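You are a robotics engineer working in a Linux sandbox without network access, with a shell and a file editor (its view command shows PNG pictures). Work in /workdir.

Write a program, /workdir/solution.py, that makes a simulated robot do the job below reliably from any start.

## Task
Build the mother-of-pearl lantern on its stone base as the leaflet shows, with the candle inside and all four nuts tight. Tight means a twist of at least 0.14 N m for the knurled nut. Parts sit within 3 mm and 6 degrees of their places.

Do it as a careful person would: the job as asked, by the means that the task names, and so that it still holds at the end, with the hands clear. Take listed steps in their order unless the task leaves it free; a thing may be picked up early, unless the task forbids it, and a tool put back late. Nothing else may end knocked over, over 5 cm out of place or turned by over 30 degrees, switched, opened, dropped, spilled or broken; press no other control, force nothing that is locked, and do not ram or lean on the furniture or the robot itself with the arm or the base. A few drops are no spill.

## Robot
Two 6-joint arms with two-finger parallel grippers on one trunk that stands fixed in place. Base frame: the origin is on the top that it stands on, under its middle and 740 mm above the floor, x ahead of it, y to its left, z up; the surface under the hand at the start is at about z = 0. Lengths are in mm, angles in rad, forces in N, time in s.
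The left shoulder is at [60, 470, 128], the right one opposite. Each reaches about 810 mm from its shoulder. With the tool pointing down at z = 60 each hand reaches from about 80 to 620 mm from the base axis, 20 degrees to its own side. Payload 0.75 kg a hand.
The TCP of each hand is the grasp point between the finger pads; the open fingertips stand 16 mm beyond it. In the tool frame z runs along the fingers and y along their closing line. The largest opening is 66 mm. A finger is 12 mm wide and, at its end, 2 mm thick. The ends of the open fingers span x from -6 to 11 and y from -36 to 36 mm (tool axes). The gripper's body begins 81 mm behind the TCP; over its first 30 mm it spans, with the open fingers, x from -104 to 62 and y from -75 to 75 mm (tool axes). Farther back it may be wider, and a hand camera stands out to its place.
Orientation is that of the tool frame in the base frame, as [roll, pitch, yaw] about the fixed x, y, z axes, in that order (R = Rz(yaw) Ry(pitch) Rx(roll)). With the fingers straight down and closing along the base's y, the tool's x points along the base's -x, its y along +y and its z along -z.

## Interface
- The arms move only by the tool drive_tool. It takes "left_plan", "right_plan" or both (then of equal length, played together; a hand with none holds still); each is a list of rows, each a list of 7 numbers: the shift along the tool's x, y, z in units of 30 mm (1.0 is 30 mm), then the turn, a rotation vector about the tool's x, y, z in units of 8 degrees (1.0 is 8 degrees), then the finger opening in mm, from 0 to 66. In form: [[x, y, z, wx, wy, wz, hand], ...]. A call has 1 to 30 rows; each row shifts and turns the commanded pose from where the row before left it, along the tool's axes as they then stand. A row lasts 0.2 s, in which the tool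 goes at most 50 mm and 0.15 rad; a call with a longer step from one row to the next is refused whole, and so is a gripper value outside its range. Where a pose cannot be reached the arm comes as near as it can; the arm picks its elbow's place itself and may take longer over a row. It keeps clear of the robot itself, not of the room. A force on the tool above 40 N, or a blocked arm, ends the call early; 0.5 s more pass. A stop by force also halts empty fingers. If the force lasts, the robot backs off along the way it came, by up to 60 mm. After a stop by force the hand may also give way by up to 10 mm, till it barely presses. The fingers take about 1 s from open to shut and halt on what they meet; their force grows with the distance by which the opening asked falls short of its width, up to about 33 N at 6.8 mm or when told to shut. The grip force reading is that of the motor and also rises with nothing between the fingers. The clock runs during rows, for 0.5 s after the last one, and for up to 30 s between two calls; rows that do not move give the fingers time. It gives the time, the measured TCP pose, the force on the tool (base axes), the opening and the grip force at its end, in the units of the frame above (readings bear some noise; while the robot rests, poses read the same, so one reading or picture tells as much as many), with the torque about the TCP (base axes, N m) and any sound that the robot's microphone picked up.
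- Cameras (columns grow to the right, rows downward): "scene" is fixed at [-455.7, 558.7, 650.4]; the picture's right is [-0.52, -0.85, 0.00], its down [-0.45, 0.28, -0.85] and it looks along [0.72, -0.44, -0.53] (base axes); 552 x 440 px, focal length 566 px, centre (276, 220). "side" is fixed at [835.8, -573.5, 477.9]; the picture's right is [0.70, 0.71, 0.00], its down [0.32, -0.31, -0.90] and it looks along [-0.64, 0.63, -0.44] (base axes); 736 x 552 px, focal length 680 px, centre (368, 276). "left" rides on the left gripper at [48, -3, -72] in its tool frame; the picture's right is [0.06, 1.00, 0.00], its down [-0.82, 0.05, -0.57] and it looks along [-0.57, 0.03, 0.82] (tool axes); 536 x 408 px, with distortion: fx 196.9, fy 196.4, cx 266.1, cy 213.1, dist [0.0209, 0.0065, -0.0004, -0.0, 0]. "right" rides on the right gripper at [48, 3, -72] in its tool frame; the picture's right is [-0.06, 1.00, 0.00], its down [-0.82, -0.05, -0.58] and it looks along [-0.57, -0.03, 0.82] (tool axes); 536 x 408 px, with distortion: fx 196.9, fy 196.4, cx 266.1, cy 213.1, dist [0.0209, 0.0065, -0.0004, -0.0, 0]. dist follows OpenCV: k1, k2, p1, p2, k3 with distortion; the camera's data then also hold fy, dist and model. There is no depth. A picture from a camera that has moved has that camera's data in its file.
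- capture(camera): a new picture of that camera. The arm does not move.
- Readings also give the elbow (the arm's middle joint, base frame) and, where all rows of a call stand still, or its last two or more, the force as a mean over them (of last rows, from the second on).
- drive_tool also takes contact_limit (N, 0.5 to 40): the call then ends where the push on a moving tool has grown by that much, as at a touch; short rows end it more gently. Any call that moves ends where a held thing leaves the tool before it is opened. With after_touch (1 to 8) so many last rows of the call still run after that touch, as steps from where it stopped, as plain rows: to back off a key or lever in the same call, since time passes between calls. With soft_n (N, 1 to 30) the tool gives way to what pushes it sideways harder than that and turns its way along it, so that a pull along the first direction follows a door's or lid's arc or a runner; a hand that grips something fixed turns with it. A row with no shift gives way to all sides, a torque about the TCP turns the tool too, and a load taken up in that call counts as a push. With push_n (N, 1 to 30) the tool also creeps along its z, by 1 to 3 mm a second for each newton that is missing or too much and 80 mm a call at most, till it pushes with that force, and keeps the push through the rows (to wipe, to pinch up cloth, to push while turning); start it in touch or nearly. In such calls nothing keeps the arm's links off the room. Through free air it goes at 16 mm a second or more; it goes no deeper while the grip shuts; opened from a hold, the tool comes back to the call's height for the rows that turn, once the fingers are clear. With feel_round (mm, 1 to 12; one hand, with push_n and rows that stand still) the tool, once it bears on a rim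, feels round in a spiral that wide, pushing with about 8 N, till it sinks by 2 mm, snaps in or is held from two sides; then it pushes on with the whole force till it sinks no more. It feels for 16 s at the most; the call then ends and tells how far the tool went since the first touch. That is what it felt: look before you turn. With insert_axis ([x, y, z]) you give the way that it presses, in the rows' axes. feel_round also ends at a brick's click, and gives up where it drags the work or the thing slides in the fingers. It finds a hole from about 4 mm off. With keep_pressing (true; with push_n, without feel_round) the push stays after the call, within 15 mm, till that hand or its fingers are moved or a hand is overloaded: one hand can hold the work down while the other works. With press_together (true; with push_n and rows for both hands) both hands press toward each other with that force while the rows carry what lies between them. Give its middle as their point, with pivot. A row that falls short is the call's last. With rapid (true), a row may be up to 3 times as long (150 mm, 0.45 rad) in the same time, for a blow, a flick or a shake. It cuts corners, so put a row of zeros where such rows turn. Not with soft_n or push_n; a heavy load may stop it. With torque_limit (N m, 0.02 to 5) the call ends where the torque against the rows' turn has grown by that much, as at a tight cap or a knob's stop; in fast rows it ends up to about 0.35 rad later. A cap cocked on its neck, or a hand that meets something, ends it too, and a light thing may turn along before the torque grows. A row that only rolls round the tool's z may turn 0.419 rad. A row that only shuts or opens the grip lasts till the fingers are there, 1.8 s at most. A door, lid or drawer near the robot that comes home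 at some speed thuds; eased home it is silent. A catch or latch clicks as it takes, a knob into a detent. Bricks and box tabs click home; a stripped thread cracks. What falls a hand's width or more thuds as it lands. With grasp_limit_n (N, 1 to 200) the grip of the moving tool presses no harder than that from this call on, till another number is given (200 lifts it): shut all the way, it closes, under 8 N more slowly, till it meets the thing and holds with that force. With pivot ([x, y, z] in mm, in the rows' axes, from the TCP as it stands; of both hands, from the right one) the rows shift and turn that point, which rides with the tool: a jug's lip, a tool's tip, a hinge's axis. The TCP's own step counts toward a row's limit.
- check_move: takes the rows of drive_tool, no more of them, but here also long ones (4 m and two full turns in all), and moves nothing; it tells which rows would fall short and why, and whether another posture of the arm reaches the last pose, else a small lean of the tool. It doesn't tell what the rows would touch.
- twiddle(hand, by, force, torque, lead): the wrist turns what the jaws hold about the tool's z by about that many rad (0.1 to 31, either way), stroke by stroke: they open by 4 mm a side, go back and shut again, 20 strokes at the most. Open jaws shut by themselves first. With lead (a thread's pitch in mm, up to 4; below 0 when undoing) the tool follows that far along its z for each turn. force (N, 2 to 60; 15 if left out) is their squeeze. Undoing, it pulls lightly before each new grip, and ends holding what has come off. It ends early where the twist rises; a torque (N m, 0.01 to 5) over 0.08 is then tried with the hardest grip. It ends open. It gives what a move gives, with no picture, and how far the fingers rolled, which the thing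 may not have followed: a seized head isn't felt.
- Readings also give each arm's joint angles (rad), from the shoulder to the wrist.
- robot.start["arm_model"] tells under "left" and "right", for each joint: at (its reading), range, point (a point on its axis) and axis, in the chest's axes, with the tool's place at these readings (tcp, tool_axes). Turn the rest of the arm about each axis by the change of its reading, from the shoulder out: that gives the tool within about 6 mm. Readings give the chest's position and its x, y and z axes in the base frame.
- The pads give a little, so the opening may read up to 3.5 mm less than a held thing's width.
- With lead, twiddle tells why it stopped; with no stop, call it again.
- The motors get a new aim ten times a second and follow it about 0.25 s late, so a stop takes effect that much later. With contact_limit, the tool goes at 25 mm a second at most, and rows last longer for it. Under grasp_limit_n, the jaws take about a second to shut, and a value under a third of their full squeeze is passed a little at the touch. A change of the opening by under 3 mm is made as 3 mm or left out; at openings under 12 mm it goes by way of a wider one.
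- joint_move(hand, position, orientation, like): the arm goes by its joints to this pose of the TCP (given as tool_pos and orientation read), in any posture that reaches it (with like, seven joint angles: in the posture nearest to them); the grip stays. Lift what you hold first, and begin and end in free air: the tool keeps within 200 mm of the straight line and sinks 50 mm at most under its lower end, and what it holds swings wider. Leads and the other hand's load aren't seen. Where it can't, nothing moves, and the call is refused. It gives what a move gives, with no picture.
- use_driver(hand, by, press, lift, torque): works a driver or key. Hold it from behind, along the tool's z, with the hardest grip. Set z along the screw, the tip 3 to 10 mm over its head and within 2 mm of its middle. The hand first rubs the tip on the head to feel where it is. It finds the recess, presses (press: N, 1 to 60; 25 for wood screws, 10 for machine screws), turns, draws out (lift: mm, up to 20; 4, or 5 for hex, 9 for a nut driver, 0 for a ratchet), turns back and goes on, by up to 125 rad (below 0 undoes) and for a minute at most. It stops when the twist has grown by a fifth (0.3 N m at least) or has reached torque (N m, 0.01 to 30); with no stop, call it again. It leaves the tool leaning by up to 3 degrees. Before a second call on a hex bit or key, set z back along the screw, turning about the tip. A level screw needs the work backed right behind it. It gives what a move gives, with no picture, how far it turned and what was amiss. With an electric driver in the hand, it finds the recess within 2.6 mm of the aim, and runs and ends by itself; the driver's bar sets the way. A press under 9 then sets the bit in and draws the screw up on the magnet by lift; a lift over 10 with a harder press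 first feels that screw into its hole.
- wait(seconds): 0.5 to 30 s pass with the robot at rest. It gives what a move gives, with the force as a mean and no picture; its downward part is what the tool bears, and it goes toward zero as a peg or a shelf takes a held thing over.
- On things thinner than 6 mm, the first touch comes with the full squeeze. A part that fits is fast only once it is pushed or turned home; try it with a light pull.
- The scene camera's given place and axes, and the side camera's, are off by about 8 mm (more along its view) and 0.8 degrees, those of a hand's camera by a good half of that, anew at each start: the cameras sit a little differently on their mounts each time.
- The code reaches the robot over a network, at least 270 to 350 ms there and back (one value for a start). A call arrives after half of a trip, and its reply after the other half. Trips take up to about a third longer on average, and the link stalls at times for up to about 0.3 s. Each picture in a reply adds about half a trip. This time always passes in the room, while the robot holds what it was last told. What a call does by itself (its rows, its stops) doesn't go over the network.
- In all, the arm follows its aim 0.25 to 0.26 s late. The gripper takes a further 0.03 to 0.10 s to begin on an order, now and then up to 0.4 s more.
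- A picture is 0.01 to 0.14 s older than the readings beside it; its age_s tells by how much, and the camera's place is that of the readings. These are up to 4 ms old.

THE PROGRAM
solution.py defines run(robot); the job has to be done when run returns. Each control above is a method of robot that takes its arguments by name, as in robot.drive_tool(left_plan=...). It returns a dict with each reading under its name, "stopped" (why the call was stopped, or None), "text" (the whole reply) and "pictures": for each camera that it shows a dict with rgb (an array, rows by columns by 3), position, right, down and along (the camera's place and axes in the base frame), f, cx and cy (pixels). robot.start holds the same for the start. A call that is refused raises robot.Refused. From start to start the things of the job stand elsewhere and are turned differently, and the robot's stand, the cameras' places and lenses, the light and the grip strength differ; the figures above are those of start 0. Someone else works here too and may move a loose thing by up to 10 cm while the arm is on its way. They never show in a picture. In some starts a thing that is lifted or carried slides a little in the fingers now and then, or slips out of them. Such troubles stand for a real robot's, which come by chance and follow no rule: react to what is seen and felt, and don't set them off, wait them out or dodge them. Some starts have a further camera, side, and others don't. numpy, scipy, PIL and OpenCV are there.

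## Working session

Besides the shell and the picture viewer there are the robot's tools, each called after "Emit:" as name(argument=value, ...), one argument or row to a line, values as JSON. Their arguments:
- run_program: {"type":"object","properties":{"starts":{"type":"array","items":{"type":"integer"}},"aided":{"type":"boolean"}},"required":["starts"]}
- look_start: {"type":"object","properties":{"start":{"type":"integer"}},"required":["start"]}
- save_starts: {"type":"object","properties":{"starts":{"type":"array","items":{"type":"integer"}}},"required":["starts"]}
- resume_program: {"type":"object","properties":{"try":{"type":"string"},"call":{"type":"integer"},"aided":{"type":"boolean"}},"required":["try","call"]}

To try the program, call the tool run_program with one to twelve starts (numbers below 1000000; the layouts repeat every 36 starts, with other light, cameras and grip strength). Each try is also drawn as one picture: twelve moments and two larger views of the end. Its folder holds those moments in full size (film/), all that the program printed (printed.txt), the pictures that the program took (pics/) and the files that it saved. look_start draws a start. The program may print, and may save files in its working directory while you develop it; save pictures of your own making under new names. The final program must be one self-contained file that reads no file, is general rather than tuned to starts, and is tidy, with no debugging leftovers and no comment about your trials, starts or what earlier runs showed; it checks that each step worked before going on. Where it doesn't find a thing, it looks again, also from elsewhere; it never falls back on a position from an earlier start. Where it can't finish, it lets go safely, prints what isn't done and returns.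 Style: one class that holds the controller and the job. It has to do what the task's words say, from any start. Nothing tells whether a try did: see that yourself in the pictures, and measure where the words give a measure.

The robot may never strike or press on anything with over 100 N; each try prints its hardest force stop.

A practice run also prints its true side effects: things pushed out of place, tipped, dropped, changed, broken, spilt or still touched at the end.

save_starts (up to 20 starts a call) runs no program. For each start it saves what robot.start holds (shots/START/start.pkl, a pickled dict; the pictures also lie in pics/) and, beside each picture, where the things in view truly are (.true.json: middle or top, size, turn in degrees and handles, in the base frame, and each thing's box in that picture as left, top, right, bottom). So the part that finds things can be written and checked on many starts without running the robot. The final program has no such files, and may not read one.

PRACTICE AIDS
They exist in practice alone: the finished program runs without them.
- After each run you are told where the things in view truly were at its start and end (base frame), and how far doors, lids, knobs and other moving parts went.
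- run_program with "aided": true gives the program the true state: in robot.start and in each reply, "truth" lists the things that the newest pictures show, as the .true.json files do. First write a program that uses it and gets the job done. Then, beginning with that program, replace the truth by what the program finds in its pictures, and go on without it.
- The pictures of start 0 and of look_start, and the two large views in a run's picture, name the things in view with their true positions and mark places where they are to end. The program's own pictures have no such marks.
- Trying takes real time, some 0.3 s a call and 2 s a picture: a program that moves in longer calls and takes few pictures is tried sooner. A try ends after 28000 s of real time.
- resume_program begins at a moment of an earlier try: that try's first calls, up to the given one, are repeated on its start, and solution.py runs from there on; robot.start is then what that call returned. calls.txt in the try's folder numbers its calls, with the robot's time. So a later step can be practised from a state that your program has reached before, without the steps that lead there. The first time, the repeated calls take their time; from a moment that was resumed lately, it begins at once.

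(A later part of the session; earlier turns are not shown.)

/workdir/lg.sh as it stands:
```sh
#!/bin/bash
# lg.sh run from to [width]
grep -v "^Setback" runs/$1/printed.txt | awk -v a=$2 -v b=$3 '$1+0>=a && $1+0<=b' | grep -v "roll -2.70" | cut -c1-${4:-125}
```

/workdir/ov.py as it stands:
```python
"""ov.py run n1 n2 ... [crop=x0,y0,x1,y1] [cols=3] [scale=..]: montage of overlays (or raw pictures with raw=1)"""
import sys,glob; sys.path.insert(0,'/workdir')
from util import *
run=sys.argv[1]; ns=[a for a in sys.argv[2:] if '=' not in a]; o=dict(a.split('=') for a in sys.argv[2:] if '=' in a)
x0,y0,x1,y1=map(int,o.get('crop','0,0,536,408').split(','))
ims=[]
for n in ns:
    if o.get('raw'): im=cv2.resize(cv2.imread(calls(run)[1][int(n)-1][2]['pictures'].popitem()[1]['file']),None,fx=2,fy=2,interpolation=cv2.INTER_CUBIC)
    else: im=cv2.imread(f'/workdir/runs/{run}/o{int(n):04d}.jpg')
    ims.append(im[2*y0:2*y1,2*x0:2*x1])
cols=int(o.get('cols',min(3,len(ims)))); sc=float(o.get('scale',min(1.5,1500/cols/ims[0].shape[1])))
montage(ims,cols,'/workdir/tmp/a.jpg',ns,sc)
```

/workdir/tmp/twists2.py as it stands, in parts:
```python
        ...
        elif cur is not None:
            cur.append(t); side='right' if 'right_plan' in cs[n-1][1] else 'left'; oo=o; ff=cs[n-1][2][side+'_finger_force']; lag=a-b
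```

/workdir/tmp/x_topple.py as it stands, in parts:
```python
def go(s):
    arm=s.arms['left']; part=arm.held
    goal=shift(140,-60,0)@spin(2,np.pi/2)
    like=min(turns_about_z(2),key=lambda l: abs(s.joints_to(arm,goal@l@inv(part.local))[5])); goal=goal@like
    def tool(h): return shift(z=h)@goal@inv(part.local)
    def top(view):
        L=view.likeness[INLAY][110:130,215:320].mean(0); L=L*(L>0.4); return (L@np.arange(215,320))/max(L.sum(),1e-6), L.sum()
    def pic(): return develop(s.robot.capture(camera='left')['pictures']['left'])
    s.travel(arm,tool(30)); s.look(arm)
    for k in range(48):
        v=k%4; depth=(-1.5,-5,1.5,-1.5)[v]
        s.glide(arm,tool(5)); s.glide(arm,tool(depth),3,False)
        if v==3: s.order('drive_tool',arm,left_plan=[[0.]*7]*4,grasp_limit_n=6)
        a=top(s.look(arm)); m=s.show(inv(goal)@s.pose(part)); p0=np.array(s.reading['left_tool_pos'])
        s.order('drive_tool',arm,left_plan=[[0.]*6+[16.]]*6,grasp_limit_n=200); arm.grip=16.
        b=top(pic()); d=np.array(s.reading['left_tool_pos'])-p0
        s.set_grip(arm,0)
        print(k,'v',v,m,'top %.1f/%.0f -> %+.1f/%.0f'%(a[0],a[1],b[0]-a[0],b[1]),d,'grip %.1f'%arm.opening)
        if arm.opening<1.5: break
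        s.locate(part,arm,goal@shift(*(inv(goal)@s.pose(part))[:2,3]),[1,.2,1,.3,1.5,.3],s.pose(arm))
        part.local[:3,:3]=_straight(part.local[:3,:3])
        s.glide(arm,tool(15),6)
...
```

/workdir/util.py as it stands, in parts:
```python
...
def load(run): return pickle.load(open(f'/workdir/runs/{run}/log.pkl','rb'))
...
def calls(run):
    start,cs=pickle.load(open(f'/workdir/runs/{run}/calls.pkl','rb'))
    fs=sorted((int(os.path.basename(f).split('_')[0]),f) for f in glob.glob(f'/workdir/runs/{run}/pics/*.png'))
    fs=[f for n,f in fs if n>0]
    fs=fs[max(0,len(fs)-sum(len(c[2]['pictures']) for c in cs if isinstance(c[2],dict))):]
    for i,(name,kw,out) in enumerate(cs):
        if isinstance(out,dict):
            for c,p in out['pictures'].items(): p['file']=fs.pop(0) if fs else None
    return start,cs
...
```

```bash
cd /workdir && for r in 79 91; do echo == $r; grep "TAKE panel\|LEAVE panel\|TROUBLE\|STOP" runs/021_start$r/printed.txt | cut -c1-140 | head -32; done
```

```text
== 79
 250 TAKE panel 4 left tilt 24 [307. 243.   5.] seat None q [-0.9   0.01  2.28  0.51  0.69 -1.41] cost 0.3 drop 0
 260 LEAVE panel 4 left tilt 23 [308. 244.   5.] seat None q [-0.89  0.01  2.27  0.49  0.7  -1.39] cost 0.3 drop 0
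 272 TAKE panel 4 left tilt 24 [308. 244.   5.] seat None q [-0.9   0.01  2.27  0.51  0.71 -1.42] cost 0.3 drop 0
 280 LEAVE panel 4 left tilt 23 [308. 244.   5.] seat None q [-0.89  0.01  2.28  0.49  0.7  -1.39] cost 0.3 drop 0
 292 TAKE panel 4 left tilt 24 [308. 244.   5.] seat None q [-0.9   0.01  2.27  0.51  0.7  -1.41] cost 0.3 drop 0
 300 LEAVE panel 4 left tilt 23 [308. 244.   5.] seat None q [-0.89  0.01  2.27  0.49  0.7  -1.39] cost 0.3 drop 0
 312 TAKE panel 4 left tilt 24 [308. 244.   5.] seat None q [-0.9   0.01  2.27  0.51  0.71 -1.41] cost 0.3 drop 0
 320 LEAVE panel 4 left tilt 23 [308. 244.   5.] seat None q [-0.89  0.01  2.27  0.49  0.7  -1.38] cost 0.3 drop 0
 332 TAKE panel 4 left tilt 24 [308. 244.   6.] seat None q [-0.9   0.01  2.27  0.51  0.71 -1.41] cost 0.3 drop 0
 340 LEAVE panel 4 left tilt 23 [308. 244.   5.] seat None q [-0.89  0.01  2.27  0.49  0.71 -1.39] cost 0.3 drop 0
 352 TAKE panel 4 left tilt 24 [308. 245.   6.] seat None q [-0.9   0.01  2.27  0.51  0.71 -1.41] cost 0.3 drop 0
 360 LEAVE panel 4 left tilt 23 [308. 244.   5.] seat None q [-0.89  0.01  2.27  0.48  0.7  -1.37] cost 0.3 drop 0
 374 TAKE panel 4 left tilt 24 [308. 244.   6.] seat None q [-0.89  0.01  2.27  0.51  0.71 -1.41] cost 0.3 drop 0
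 382 LEAVE panel 4 left tilt 23 [308. 245.   5.] seat None q [-0.89  0.01  2.27  0.48  0.71 -1.38] cost 0.3 drop 0
 394 TAKE panel 4 left tilt 24 [308. 244.   6.] seat None q [-0.9   0.01  2.27  0.51  0.71 -1.42] cost 0.3 drop 0
 402 LEAVE panel 4 left tilt 25 [ 287. -100.   36.] seat 1 q [-1.13  0.76  0.95 -0.24  1.04  0.48] cost 7.3 drop 20
 429 TAKE panel 1 left tilt 36 [319. 106.   5.] seat None q [-1.16  0.35  1.86  0.75  0.9  -1.78] cost 0.5 drop 0
 441 LEAVE panel 1 left tilt 35 [331. -56.  36.] seat 0 q [-1.24  0.77  0.99  0.57  1.23 -1.43] cost 8.0 drop 22
 504 TROUBLE the panel does not go in
 505 LEAVE panel 1 left tilt 38 [ 287. -100.   76.] seat None q [-1.08  0.6   1.19 -0.47  0.81  0.68] cost 2.6 drop 0
 530 TAKE panel 1 right tilt -6 [ 288. -100.   77.] seat None q [ 1.04  0.35  1.47 -0.04  1.42 -0.45] cost 0.0 drop 0
 543 LEAVE panel 1 right tilt -6 [331. -56.  36.] seat 0 q [0.95 0.57 1.24 0.11 1.39 0.99] cost 3.0 drop 6
 565 TAKE panel 2 left tilt 48 [316. 150.   5.] seat None q [-0.64  0.66  1.41 -0.59  1.72  2.49] cost 0.8 drop 0
 575 LEAVE panel 2 left tilt 48 [ 375. -101.   36.] seat 3 q [-0.92  0.75  1.12 -0.8   0.7   1.08] cost 7.8 drop 24
 621 TROUBLE the panel has slid in the fingers
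 622 LEAVE panel 2 left tilt 53 [ 375. -100.   36.] seat 3 q [-0.91  0.73  1.21 -1.01  0.62  1.28] cost 8.0 drop 26
 667 TROUBLE the panel has slid in the fingers
 667 LEAVE panel 2 left tilt 57 [ 375. -100.   36.] seat 3 q [-0.9   0.73  1.26 -1.2   0.6   1.48] cost 8.0 drop 24
 706 STOP stopped in row 16 (left hand): the force on the tool passed its limit at 40 N (the readings are from after the stop); the commande
 708 TROUBLE the left arm was stopped: stopped in row 16 (left hand): the force on the tool passed its limit at 40 N (the readings are from 
 709 LEAVE panel 2 left tilt 60 [ 375. -101.   36.] seat 3 q [-0.89  0.74  1.28 -1.33  0.61  1.61] cost 7.7 drop 22
 730 STOP stopped in row 20 (left hand): the force on the tool passed its limit at 40 N (the readings are from after the stop); the commande
== 91
  59 TROUBLE the cup is not where it was
 288 TAKE panel 1 right tilt 36 [409.  67.   5.] seat None q [ 1.1   0.9   0.85 -0.55  1.05  1.14] cost 0.2 drop 0
 300 LEAVE panel 1 right tilt 36 [ 331. -142.   36.] seat 2 q [ 1.07  0.18  1.98 -0.77  0.82  1.61] cost 7.5 drop 20
 306 TROUBLE the panel has slid in the fingers
 306 LEAVE panel 1 right tilt 22 [287. -99.  36.] seat 1 q [ 0.91  0.21  1.83  0.36  0.85 -0.84] cost 4.5 drop 6
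 337 TAKE panel 2 left tilt 36 [398. 114.   5.] seat None q [-1.04  0.49  1.63  0.79  0.92 -1.64] cost 0.5 drop 0
 347 LEAVE panel 2 left tilt 34 [330. -54.  36.] seat 0 q [-1.29  0.79  0.96  0.64  1.22 -1.41] cost 7.5 drop 22
 416 TROUBLE the panel does not go in
 416 LEAVE panel 2 left tilt 37 [287. -99.  76.] seat None q [-1.13  0.62  1.16 -0.35  0.79  0.66] cost 2.2 drop 0
 447 TAKE panel 2 right tilt -6 [288. -98.  77.] seat None q [ 1.02  0.34  1.46 -0.04  1.43 -0.52] cost 0.0 drop 0
 460 LEAVE panel 2 right tilt -5 [331. -54.  36.] seat 0 q [0.95 0.57 1.24 0.1  1.4  0.95] cost 2.7 drop 8
 485 TAKE panel 3 left tilt 48 [387. 161.   5.] seat None q [-0.57  0.83  1.1  -0.52  1.81  2.42] cost 0.8 drop 0
 497 LEAVE panel 3 left tilt 47 [375. -97.  36.] seat 3 q [-0.97  0.76  1.12 -0.72  0.64  1.09] cost 8.2 drop 28
 573 TROUBLE the panel does not go in
 574 LEAVE panel 3 left tilt 51 [287. -99.  76.] seat None q [-1.11  0.55  1.4  -0.78  0.48  1.08] cost 1.9 drop 0
 644 TROUBLE the panel does not go in
 645 LEAVE panel 3 left tilt 54 [331. -54.  76.] seat None q [-1.37  0.77  1.04  1.02  1.23 -1.63] cost 2.0 drop 0
 669 TROUBLE the panel has slid in the fingers
 670 LEAVE panel 3 left tilt 60 [330. -55.  76.] seat None q [-1.39  0.78  1.09  1.14  1.23 -1.72] cost 2.1 drop 0
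 741 TROUBLE the panel does not go in
 742 LEAVE panel 3 left tilt 62 [330. -55.  76.] seat None q [-1.4   0.78  1.1   1.18  1.23 -1.75] cost 2.2 drop 0
 804 TROUBLE the panel does not go in
 805 LEAVE panel 3 left tilt 68 [331. -55.  76.] seat None q [-1.41  0.8   1.13  1.29  1.25 -1.83] cost 2.4 drop 0
 867 TROUBLE the panel does not go in
 894 TROUBLE the panel is not to be seen
 912 TROUBLE the panel is not to be seen
 930 TROUBLE the panel is not to be seen
 948 TROUBLE the panel is not to be seen
 966 TROUBLE the panel is not to be seen
 984 TROUBLE the panel is not to be seen
1002 TROUBLE the panel is not to be seen
```

```bash
cd /workdir && n=$(grep "LEAVE post.*seat None" runs/021_start82/printed.txt | head -1 | awk '{print $1}'); ./lg.sh 021_start82 $n $((n+62)) 150; ls runs/021_start82/o02[2-6]*
```

```text
 182 held (-0.2 -0.2 -1.3 | -0.7 -0.3 0.2) share 0.53
 182 LEAVE post 4 left tilt 12 [100. -80.   0.] seat None q [-1.5   0.6   1.16 -0.    1.13  0.1 ] cost 0.0 drop 0
 187   to 5.0: (-1.2 -1.1 4.4 | -0.2 0.6 -0.2) share 0.56 (0.0 -0.0 -0.1 | -0.1 -0.3 0.0)
 189   to -1.5: (0.1 -1.1 0.0 | -0.3 1.4 -0.2) share 0.57 (0.2 -0.0 0.1 | -0.2 -1.6 0.1)
 192 left (0.1 -0.9 0.0 | 0.0 0.0 -0.0) share 0.63
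 192 TAKE post 4 right tilt 12 [ 99. -80.   0.] seat None q [ 1.44  0.09  1.95  0.07  0.89 -0.17] cost 0.0 drop 0
 198 confirm 0.6311072457479107 0.6311072457479107
 200 take miss [ 0.4 -0.3 -1. ] [-0.3 -0.1 -0.1] share 0.65
 201 gripped 21.4 of 22.0 20.8
 202 STOP stopped in row 10 (right hand): the held thing left the tool; the commanded pose is now the measured one [101. -79. 130.]
 204 TROUBLE the post slipped out of the fingers
 213 discover post 4 [101. -84.   0.] [0. 0. 1.] rank 0 [0.44, 0.52, 0.52]
 222 discover post 4 [101. -86.   0.] [0. 0. 1.] rank 0 [0.36, 0.3, 0.34]
 222 TAKE post 4 right tilt 12 [101. -86.   0.] seat None q [ 1.41  0.08  1.96  0.14  0.9  -0.47] cost 0.0 drop 0
 225 confirm 0.2276090495822245 0.2276090495822245
 225 TROUBLE the post is not where it was
 234 discover post 4 [106. -84.   0.] [0. 0. 1.] rank 0 [0.36, 0.38, 0.28]
 243 TROUBLE the post is not to be seen
runs/021_start82/o0222.jpg
runs/021_start82/o0225.jpg
runs/021_start82/o0228.jpg
runs/021_start82/o0231.jpg
runs/021_start82/o0234.jpg
runs/021_start82/o0237.jpg
runs/021_start82/o0240.jpg
runs/021_start82/o0243.jpg
runs/021_start82/o0246.jpg
runs/021_start82/o0249.jpg
runs/021_start82/o0252.jpg
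runs/021_start82/o0255.jpg
runs/021_start82/o0258.jpg
runs/021_start82/o0261.jpg
runs/021_start82/o0264.jpg
runs/021_start82/o0267.jpg
```

```bash
cd /workdir && python ov.py 021_start82 200 207 210 213 216 219 222 225 231 cols=3
```

```text
(no output)
```

View /workdir/tmp/a.jpg

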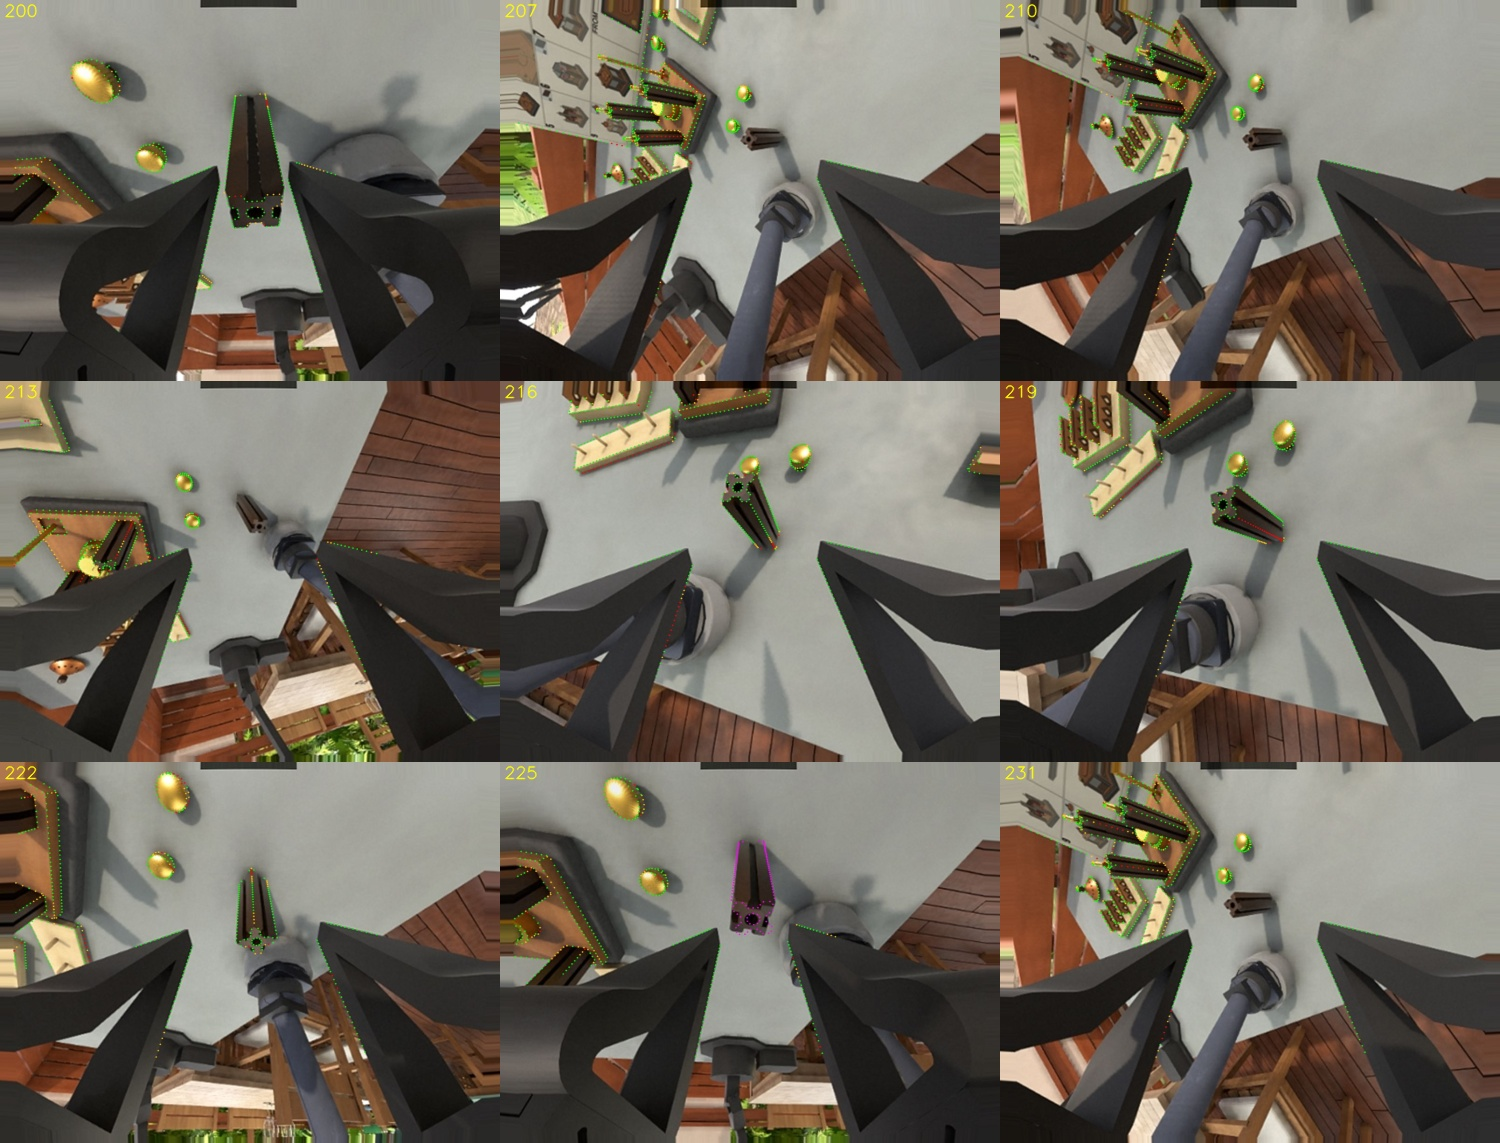

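```bash
cd /workdir && for r in 74 88 93; do echo == $r; grep "TAKE nut\|LEAVE nut\|TROUBLE\|STOP\|tight\|pulled" runs/021_start$r/printed.txt | grep -v "roll" | cut -c1-170 | uniq | head -27; done
```

```text
== 74
 544 STOP stopped in row 9 (right hand): the held thing left the tool; the commanded pose is now the measured one [ 294. -472.   72.]
 546 TROUBLE the frame slipped out of the fingers
 575 TROUBLE the frame has slid in the fingers
 591 TAKE nut 1 right tilt 0 [  60. -171.    0.] seat None q [ 1.56  0.05  2.26  0.04  0.84 -0.07] cost 0.0 drop 0
 599 LEAVE nut 1 right tilt 1 [238. -95. 145.] seat 0 q [1.12 0.18 1.53 0.04 1.42 0.01] cost 0.2 drop 0
 610   pulled (-0.8 0.2 6.5 | -0.5 -0.6 50.6)
 684   tight at 0.8, twist 0.258 base (276.9 -50.2 0.0 | 0.0 0.0 -1.9)
 685 TAKE nut 2 right tilt 0 [ 191. -266.    0.] seat None q [ 0.99 -0.11  2.46  0.04  0.8  -0.11] cost 0.0 drop 0
 693 LEAVE nut 2 right tilt -0 [319. -96. 145.] seat 1 q [0.95 0.33 1.32 0.05 1.5  0.14] cost 0.6 drop 0
 704   pulled (1.2 -0.2 6.2 | 0.4 -1.4 51.7)
 787   tight at 0.5, twist 0.259 base (276.1 -51.5 0.0 | 0.0 0.0 -3.5)
 788 TAKE nut 3 left tilt 0 [ 67. -74.   0.] seat None q [-1.56  0.79  1.05  0.03  1.33 -0.25] cost 0.0 drop 0
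 800 LEAVE nut 3 left tilt -0 [235.  -5. 145.] seat 3 q [-1.23  0.55  0.97  0.03  1.64  0.14] cost 0.8 drop 0
 802 STOP stopped in row 9 (left hand): the held thing left the tool; the commanded pose is now the measured one [122. -70. 129.]
 804 TROUBLE the nut slipped out of the fingers
 868 TROUBLE the nut is not to be seen
 929 TROUBLE the nut is not to be seen
 990 TROUBLE the nut is not to be seen
1051 TROUBLE the nut is not to be seen
1112 TROUBLE the nut is not to be seen
1173 TROUBLE the nut is not to be seen
1234 TROUBLE the nut is not to be seen
1295 TROUBLE the nut is not to be seen
1356 TROUBLE the nut is not to be seen
1417 TROUBLE the nut is not to be seen
1478 TROUBLE the nut is not to be seen
1539 TROUBLE the nut is not to be seen
== 88
 395 TROUBLE the panel does not go in
 618 TAKE nut 4 right tilt 0 [ 141. -178.    0.] seat None q [ 1.29  0.06  2.25  0.03  0.85 -0.01] cost 0.0 drop 0
 626 LEAVE nut 4 right tilt -0 [291. -43. 145.] seat 0 q [1.06 0.45 1.14 0.03 1.58 0.02] cost 0.5 drop 0
 637   pulled (0.1 -0.1 5.0 | 0.8 -1.2 51.0)
 708   tight at 0.5, twist 0.251 base (333.2 0.9 0.0 | 0.0 0.0 0.1)
 709 TAKE nut 3 right tilt 0 [ 230. -231.    0.] seat None q [ 0.94  0.04  2.28  0.03  0.85 -0.09] cost 0.0 drop 0
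 717 LEAVE nut 3 right tilt 1 [378. -43. 145.] seat 1 q [0.92 0.65 0.79 0.03 1.7  0.14] cost 0.2 drop 0
 728   pulled (1.6 0.3 5.8 | -0.0 -1.3 51.0)
 790   tight at 1.1, twist 0.266 base (332.8 -1.4 0.0 | 0.0 0.0 -1.3)
 791 TAKE nut 1 right tilt 0 [ 158. -307.    0.] seat None q [ 1.01 -0.28  2.63  0.03  0.81 -0.02] cost 0.2 drop 0
 799 LEAVE nut 1 right tilt 0 [290.  44. 145.] seat 3 q [1.14 0.71 0.7  0.02 1.64 0.13] cost 3.9 drop 0
 810   pulled (-1.4 -1.3 15.9 | -0.3 0.2 51.0)
 818 STOP stopped in row 21 (right hand): the force on the tool passed its limit at 40 N (the readings are from after the stop); the commanded pose is now the measured on
 820 TROUBLE the right arm was stopped: stopped in row 21 (right hand): the force on the tool passed its limit at 40 N (the readings are from after the stop); the command
 821 LEAVE nut 1 right tilt -0 [290.  44. 145.] seat 3 q [1.14 0.68 0.75 0.01 1.6  0.13] cost 4.4 drop 0
 824 TROUBLE the nut has slid in the fingers
 824 LEAVE nut 1 right tilt 6 [160. -40.   0.] seat None q [1.33 0.36 1.79 0.04 0.92 0.02] cost 0.0 drop 0
 834 TAKE nut 1 left tilt 0 [158. -42.   0.] seat None q [-1.37  0.69  1.22 -0.03  1.25 -0.06] cost 0.0 drop 0
 847 LEAVE nut 1 left tilt 0 [291.  45. 145.] seat 3 q [-1.07  0.44  1.15 -0.03  1.55  0.01] cost 0.5 drop 0
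 859   pulled (0.3 -0.7 5.2 | 0.2 -0.9 50.5)
 920   tight at 0.9, twist 0.255 base (332.8 1.6 0.0 | 0.0 0.0 -1.8)
 921 TAKE nut 2 right tilt 0 [ 184. -412.    0.] seat None q [ 0.42 -0.49  2.79  0.03  0.86 -0.61] cost 1.4 drop 0
 934 TROUBLE the fingers did not get the nut
 952 TAKE nut 2 right tilt 0 [ 185. -412.    0.] seat None q [ 0.42 -0.49  2.79  0.03  0.86 -0.61] cost 1.4 drop 0
 963 TROUBLE the fingers did not get the nut
 981 TAKE nut 2 right tilt 0 [ 185. -412.    0.] seat None q [ 0.42 -0.49  2.79  0.03  0.86 -0.61] cost 1.4 drop 0
 992 TROUBLE the fingers did not get the nut
== 93
  54 TAKE nut 4 right tilt 0 [ 581. -213.    0.] seat None q [0.46 0.97 0.68 0.   1.49 2.59] cost 2.5 drop 0
  64 LEAVE nut 4 right tilt -1 [180.   0.   0.] seat None q [1.32 0.57 1.42 0.   1.17 0.05] cost 0.0 drop 0
 440 TROUBLE the panel does not go in
 498 TROUBLE the panel has slid in the fingers
 681 TAKE nut 1 right tilt 0 [ 186. -122.    0.] seat None q [ 1.23  0.25  1.98  0.    0.92 -0.04] cost 0.0 drop 0
 689 LEAVE nut 1 right tilt 1 [291. -44. 145.] seat 0 q [1.07 0.44 1.16 0.   1.54 0.07] cost 0.7 drop 0
 702   pulled (-0.5 0.1 5.2 | 0.3 -1.4 51.2)
 790   tight at 0.3, twist 0.262 base (334.6 -3.6 0.0 | 0.0 0.0 1.2)
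 791 TAKE nut 4 left tilt 0 [180.   0.   0.] seat None q [-1.31  0.57  1.43 -0.02  1.18 -0.06] cost 0.0 drop 0
 803 LEAVE nut 4 left tilt 0 [290.  40. 145.] seat 3 q [-1.07  0.47  1.11 -0.02  1.61 -0.11] cost 0.9 drop 0
 815   pulled (-0.5 -0.8 5.6 | 0.0 -0.7 51.5)
 891   tight at 0.6, twist 0.256 base (333.5 -2.8 0.0 | 0.0 0.0 2.2)
 892 TAKE nut 2 right tilt 0 [ 137. -178.    0.] seat None q [1.32 0.06 2.25 0.   0.84 0.05] cost 0.0 drop 0
 902 LEAVE nut 2 right tilt 1 [380. -45. 145.] seat 1 q [ 0.93  0.66  0.79  0.    1.7  -0.12] cost 0.8 drop 0
 917   pulled (0.2 -0.7 5.3 | -1.0 -0.4 51.0)
 982   tight at 0.7, twist 0.251 base (334.6 -4.6 0.0 | 0.0 0.0 3.2)
 983 TAKE nut 3 right tilt 0 [ 203. -449.    0.] seat None q [ 0.15 -0.45  2.77 -0.    0.84 -0.08] cost 1.1 drop 0
 995 TROUBLE the fingers did not get the nut
1014 TAKE nut 3 right tilt 0 [ 204. -450.    0.] seat None q [ 0.14 -0.45  2.77  0.    0.84 -0.08] cost 1.0 drop 0
1025 TROUBLE the fingers did not get the nut
1044 TAKE nut 3 right tilt 0 [ 204. -446.    0.] seat None q [ 0.17 -0.45  2.77  0.    0.84 -0.05] cost 1.0 drop 0
1055 TROUBLE the fingers did not get the nut
1074 TROUBLE no hand can bring a nut to its place
```

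```bash
cd /workdir && ./lg.sh 021_start88 921 940 170; ./lg.sh 021_start93 983 1000 170; python - <<'EOF'
import sys; sys.path.insert(0,'/workdir')
from lab import *
for run,a,b in (('021_start88',922,936),('021_start93',984,996)):
    start,cs=calls(run)
    for n in range(a,b):
        name,kw,out=cs[n-1]
        if name!='capture': print(n,name,len(kw.get('right_plan',[])), out if isinstance(out,str) else (out['right_tool_pos'],out['right_joint angles'],out['right_ft_force'],out['stopped'],out['text'][:260].replace('\n',' ') if 'short' in out['text'] or 'reach' in out['text'] else ''))
EOF
```

```text
 921 TAKE nut 2 right tilt 0 [ 184. -412.    0.] seat None q [ 0.42 -0.49  2.79  0.03  0.86 -0.61] cost 1.4 drop 0
 926 confirm 0.8678894451100245 0.8678894451100245
 928 take miss [ -7.9 -15.4 -39.9] [0.  0.4 7.3] share 0.85
 930 take miss [ -8.1 -14.5 -38.7] [-0.1  0.5  7.1] share 0.86
 932 take miss [ -7.9 -15.1 -39. ] [-0.1  0.6  7.2] share 0.92
 933 gripped 0.0 of 22.0 23.8
 934 TROUBLE the fingers did not get the nut
 983 TAKE nut 3 right tilt 0 [ 203. -449.    0.] seat None q [ 0.15 -0.45  2.77 -0.    0.84 -0.08] cost 1.1 drop 0
 987 confirm 0.9722481889099631 0.9722481889099631
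 989 take miss [  2.2   0.  -19.5] [-0.   0.6 -0.3] share 0.85
 991 take miss [  2.1  -1.1 -18.4] [-0.1  0.7 -0.3] share 0.81
 993 take miss [  1.7  -1.  -19.2] [-0.   0.7 -0.3] share 0.83
 994 gripped 0.0 of 22.0 26.2
 995 TROUBLE the fingers did not get the nut
922 joint_move 0 ([268.8, -468.3, 280.1], [-0.014, -0.41, 0.0, 1.808, 0.024, 1.852, -0.002], [0.7, 0.6, -0.4], None, '')
923 drive_tool 0 ([268.8, -468.3, 280.1], [-0.014, -0.41, 0.0, 1.808, 0.024, 1.852, -0.002], [1.1, 0.6, 0.0], None, '')
924 joint_move 0 ([268.8, -468.3, 280.1], [-0.014, -0.41, 0.0, 1.808, 0.024, 1.852, -0.002], [-0.1, -0.4, -0.2], None, '')
925 drive_tool 13 ([189.6, -411.7, 77.5], [0.389, -0.609, 0.0, 2.63, 0.026, 1.147, -0.55], [10.5, 2.2, 2.8], None, 'time_s: 1933.1 left_tool_pos: [277.9, 463.5, 279.8] left_orientation: [-3.103, -0.096, 3.124] left_ft_force: [9.4, -0.6, 4.8] left_torque: [-0.07, -0.23, 0.01] left_opening: 35.5 left_finger_force: 0.0 left_joint angles: [-0.003, -0.389, 0.0, 1.791, 0.038, 1.8')
927 drive_tool 10 ([194.5, -412.0, 61.0], [0.375, -0.55, 0.0, 2.662, 0.026, 1.056, -0.527], [0.5, -2.2, 9.1], None, 'time_s: 1935.7 left_tool_pos: [277.5, 463.6, 279.7] left_orientation: [-3.103, -0.096, 3.124] left_ft_force: [8.2, -1.1, 3.0] left_torque: [-0.03, -0.23, 0.07] left_opening: 35.5 left_finger_force: 0.1 left_joint angles: [-0.003, -0.389, 0.0, 1.792, 0.038, 1.8')
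929 drive_tool 9 ([193.8, -411.4, 60.0], [0.38, -0.545, 0.0, 2.663, 0.026, 1.052, -0.527], [0.3, 0.0, 8.3], None, '')
931 drive_tool 9 ([194.2, -411.9, 60.1], [0.377, -0.545, 0.0, 2.662, 0.026, 1.052, -0.527], [1.7, -0.9, 8.3], None, '')
933 drive_tool 2 ([193.7, -411.4, 59.7], [0.382, -0.545, 0.0, 2.663, 0.026, 1.051, -0.529], [-1.2, -2.4, 6.7], None, '')
934 drive_tool 2 ([193.4, -410.9, 59.6], [0.387, -0.545, 0.0, 2.663, 0.024, 1.051, -0.518], [0.1, -2.5, -1.2], None, '')
935 joint_move 0 REFUSED it found no way there; nothing moved
984 joint_move 0 ([380.2, -45.4, 194.1], [0.927, 0.733, 0.0, 0.559, -0.007, 1.859, -2.7], [-8.9, -11.4, -4.5], None, '')
985 drive_tool 30 ([366.7, -313.5, 189.7], [0.476, -0.033, 0.0, 1.738, -0.007, 1.449, -1.183], [12.3, 7.0, 4.4], None, '')
986 drive_tool 20 ([198.4, -450.0, 60.1], [0.145, -0.585, 0.0, 2.684, -0.002, 1.058, -0.089], [10.8, 1.5, 1.9], None, '')
988 drive_tool 7 ([198.0, -450.1, 40.8], [0.145, -0.525, 0.0, 2.726, -0.002, 0.96, -0.082], [0.8, 0.4, 7.5], None, 'time_s: 1986.8 left_tool_pos: [268.0, 468.7, 280.9] left_orientation: [-3.131, -0.135, -3.082] left_ft_force: [-0.2, -0.3, -1.1] left_torque: [0.0, 0.02, 0.0] left_opening: 35.5 left_finger_force: 0.1 left_joint angles: [-0.009, -0.398, 0.0, 1.798, 0.017, 1.87')
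990 drive_tool 4 ([198.7, -451.3, 39.7], [0.136, -0.52, 0.0, 2.728, -0.002, 0.955, -0.089], [-0.2, -0.1, 7.3], None, '')
992 drive_tool 4 ([198.6, -451.2, 40.3], [0.138, -0.52, 0.0, 2.726, -0.002, 0.956, -0.089], [0.4, -2.1, 7.9], None, '')
994 drive_tool 2 ([198.3, -451.2, 39.9], [0.138, -0.518, 0.0, 2.728, -0.002, 0.955, -0.089], [0.2, 0.7, 7.1], None, '')
995 drive_tool 2 ([198.4, -451.1, 39.5], [0.138, -0.518, 0.0, 2.728, -0.002, 0.953, -0.089], [-1.0, -0.5, 6.8], None, '')
```

```bash
cd /workdir && python - <<'EOF'
import sys; sys.path.insert(0,'/workdir')
from lab import *
start,cs=calls('021_start88')
for n in (925,927):
    out=cs[n-1][2]; print(n,[k for k in out if not k.startswith(('left','right'))]); print(out['text'][out['text'].find('right_elbow'):]); print()
import re,collections
C=collections.Counter()
for run in sorted(glob.glob('/workdir/runs/02[1]_*')+glob.glob('/workdir/runs/018_*')):
    st,cs=pickle.load(open(run+'/calls.pkl','rb'))
    for i,(name,kw,out) in enumerate(cs):
        if isinstance(out,dict) and name=='drive_tool' and ('short' in out['text'] or 'reach' in out['text']):
            side='left' if 'left_plan' in kw else 'right'
            t=out['text']; t=t[t.find('chest axes'):]; t=t[t.find(']]')+2:]
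            if C[run]<4: print(run[-11:],i+1,side,out[side+'_joint angles'],t[:200].replace('\n',' '))
            C[run]+=1
print(C)
EOF
```

```text
925 ['stopped', 'text', 'time_s', 'chest position', 'chest axes', 'stops so far', 'pictures']
right_elbow: [-53.9, -516.9, 408.0]
right hand out of reach, approached as far as the arm can: row 11 (row 11: the arm would meet the robot's body; short by 7.0 mm and 0.035 rad)
right joints allow a turn about the tool's z of: [1.222, 0.0]
chest position: [0.1, 0.1, 127.9]
chest axes: [[1.0, 0.0, 0.0], [0.0, 1.0, 0.0], [0.0, 0.0, 1.0]]
stops so far: 1, the hardest at 40 N

927 ['stopped', 'text', 'time_s', 'chest position', 'chest axes', 'stops so far', 'pictures']
right_elbow: [-39.1, -509.0, 414.9]
right hand out of reach, approached as far as the arm can: row 5 (row 5: the arm would meet the robot's body; short by 5.0 mm and 0.0 rad)
right joints allow a turn about the tool's z of: [1.047, 0.0]
chest position: [0.1, 0.1, 127.9]
chest axes: [[1.0, 0.0, 0.0], [0.0, 1.0, 0.0], [0.0, 0.0, 1.0]]
stops so far: 1, the hardest at 40 N

021_start88 925 right [0.389, -0.609, 0.0, 2.63, 0.026, 1.147, -0.55]  stops so far: 1, the hardest at 40 N
021_start88 927 right [0.375, -0.55, 0.0, 2.662, 0.026, 1.056, -0.527]  stops so far: 1, the hardest at 40 N
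021_start88 939 right [2.302, -0.468, 0.0, 2.428, -0.347, 1.955, -0.48]  stops so far: 1, the hardest at 40 N
021_start88 948 right [0.874, -0.29, 0.0, 2.484, -0.204, 1.347, -0.155]  stops so far: 1, the hardest at 40 N
021_start93 988 right [0.145, -0.525, 0.0, 2.726, -0.002, 0.96, -0.082] 
021_start93 1018 right [0.148, -0.496, 0.0, 2.735, -0.002, 0.918, -0.079] 
021_start93 1048 right [0.168, -0.499, 0.0, 2.74, -0.002, 0.911, -0.052] 
021_start93 1070 right [0.131, -0.515, 0.0, 2.553, -0.049, 1.278, 0.555]  stops so far: 1, the hardest at 40 N
Counter({'/workdir/runs/021_start88': 49, '/workdir/runs/021_start93': 4})
```

View /workdir/runs/021_start74/film.png

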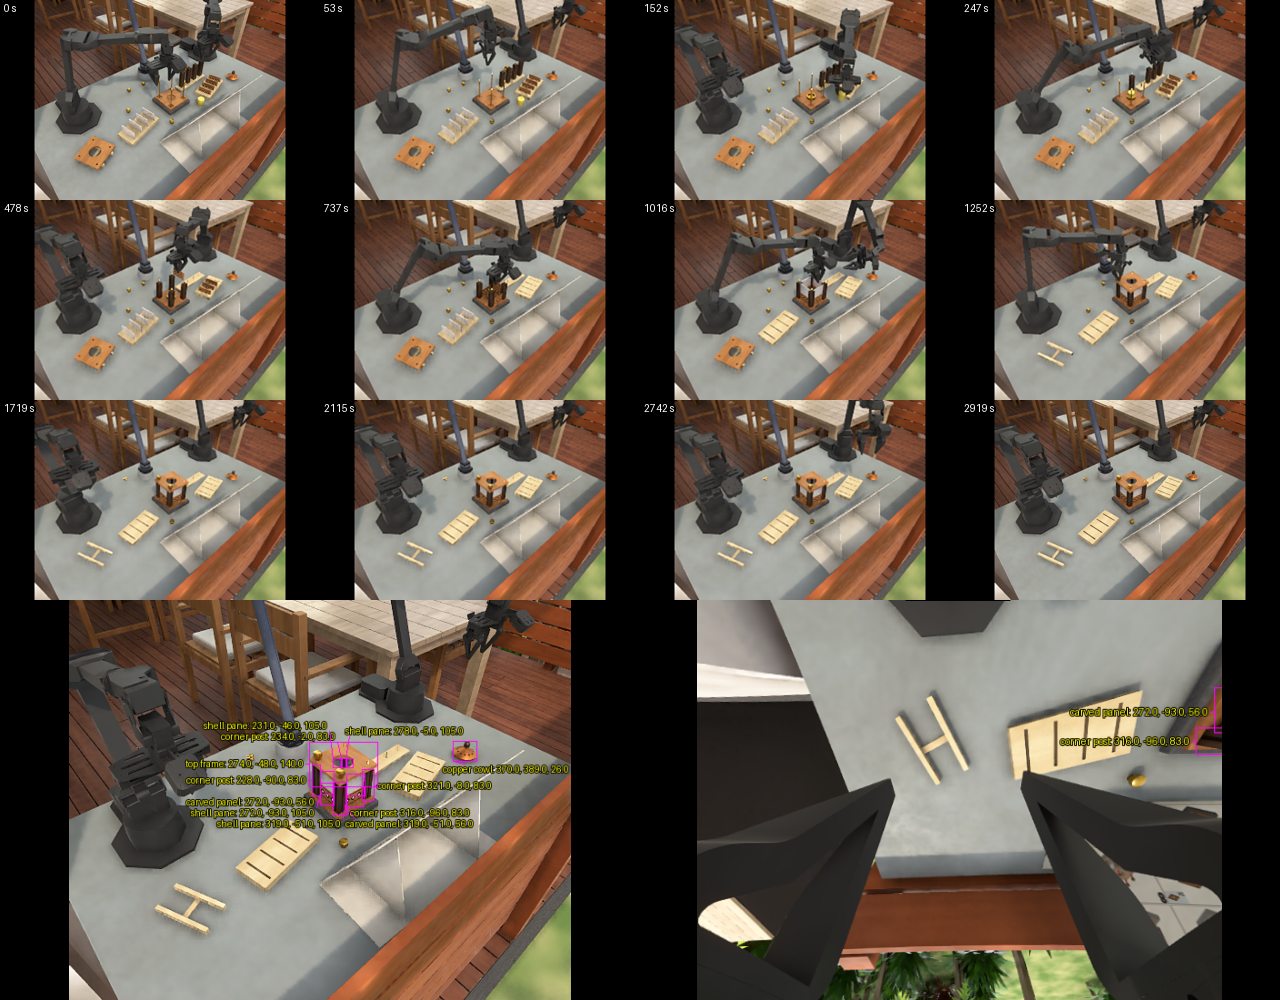

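```bash
cd /workdir && ./lg.sh 021_start74 788 870 170; ./lg.sh 021_start74 536 591 150; python ov.py 021_start74 800 807 810 813 816 819 822 825 828 cols=3
```

```text
 788 TAKE nut 3 left tilt 0 [ 67. -74.   0.] seat None q [-1.56  0.79  1.05  0.03  1.33 -0.25] cost 0.0 drop 0
 795 confirm 0.9416597013197586 0.9416597013197586
 797 take miss [-0.4 -0.1  0.6] [-0.3  0.1  0.1] share 0.98
 798 gripped 20.4 of 22.0 24.0
 800 held (0.0 0.0 -1.1 | 0.1 -0.5 0.0) share 0.70
 800 LEAVE nut 3 left tilt -0 [235.  -5. 145.] seat 3 q [-1.23  0.55  0.97  0.03  1.64  0.14] cost 0.8 drop 0
 802 STOP stopped in row 9 (left hand): the held thing left the tool; the commanded pose is now the measured one [122. -70. 129.]
 804 TROUBLE the nut slipped out of the fingers
 868 TROUBLE the nut is not to be seen
 540 confirm 0.643339279710868 0.643339279710868
 542 take miss [-1.1 -0.6 -1.5] [ 0.2 -0.1 -0.3] share 0.63
 543 gripped 33.3 of 35.0 23.7
 544 STOP stopped in row 9 (right hand): the held thing left the tool; the commanded pose is now the measured one [ 294. -472.   72.]
 546 TROUBLE the frame slipped out of the fingers
 555 discover frame 1 [ 309. -521.   14.] [0. 0. 1.] rank 0 [0.56, 0.61, 0.69]
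 564 discover frame 1 [ 309. -520.   14.] [0. 0. 1.] rank 0 [0.6, 0.71, 0.59]
 564 TAKE frame 1 right tilt 0 [ 309. -520.   14.] seat None q [-0.06 -0.16  2.47  0.04  0.84 -0.54] cost 0.0 drop 0
 567 confirm 0.6484905451490596 0.6484905451490596
 569 take miss [ 0.2  0.  -0. ] [ 0.   0.3 -0.1] share 0.63
 570 gripped 33.3 of 35.0 23.9
 572 held (-0.1 -0.4 -0.2 | 0.2 -0.5 0.2) share 0.59
 572 LEAVE frame 1 right tilt -0 [283. -52. 135.] seat 0 q [ 1.15  0.36  1.33  0.04  1.47 -0.48] cost 0.0 drop 0
 575 TROUBLE the frame has slid in the fingers
 575 LEAVE frame 1 right tilt -0 [283. -52. 135.] seat 0 q [ 1.16  0.35  1.33  0.03  1.48 -0.47] cost 0.0 drop 0
 580   to 23.5: (-1.1 0.7 22.6 | 0.1 0.2 -0.1) share 0.64 (0.0 0.0 0.0 | 0.0 -0.0 -0.0)
 582   to 23.5: (0.5 0.1 24.5 | -0.2 -0.2 0.2) share 0.62 (-0.0 0.0 -0.0 | -0.0 0.0 0.0)
 584   to 13.5: (-0.3 0.1 12.3 | 0.1 -0.0 -0.1) share 0.63 (-0.0 0.0 0.0 | 0.0 0.0 0.0)
 586   to -2.0: (0.5 -1.1 4.9 | -0.2 -4.9 -0.1) share 0.62 (-1.5 0.0 2.3 | -0.1 4.3 -0.0)
 588   wiggle -2.0: (-0.3 -0.6 0.7 | -0.3 -0.4 0.1) share 0.64 (-0.5 0.0 2.2 | 0.0 0.2 0.1)
 591 left (-0.3 -0.5 0.6 | -0.1 -0.2 0.2) share 0.74
 591 TAKE nut 1 right tilt 0 [  60. -171.    0.] seat None q [ 1.56  0.05  2.26  0.04  0.84 -0.07] cost 0.0 drop 0[ WARN:0@0.011] global loadsave.cpp:275 findDecoder imread_('/workdir/runs/021_start74/o0807.jpg'): can't open/read file: check file path/integrity
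Traceback (most recent call last):
  File "/workdir/ov.py", line 10, in <module>
    ims.append(im[2*y0:2*y1,2*x0:2*x1])
               ~~^^^^^^^^^^^^^^^^^^^^^
TypeError: 'NoneType' object is not subscriptable
```

```bash
cd /workdir && ls runs/021_start74/o08[0-6]* | sed 's/.*o0//;s/.jpg//' | tr '\n' ' '; python ov.py 021_start74 $(ls runs/021_start74/o08[0-6]* | sed 's/.*o0//;s/.jpg//' | sed -n '2,6p;13,16p') cols=3
```

```text
800 810 813 816 821 824 827 830 833 836 839 842 847 850 853 856 859 862 865 868 
```

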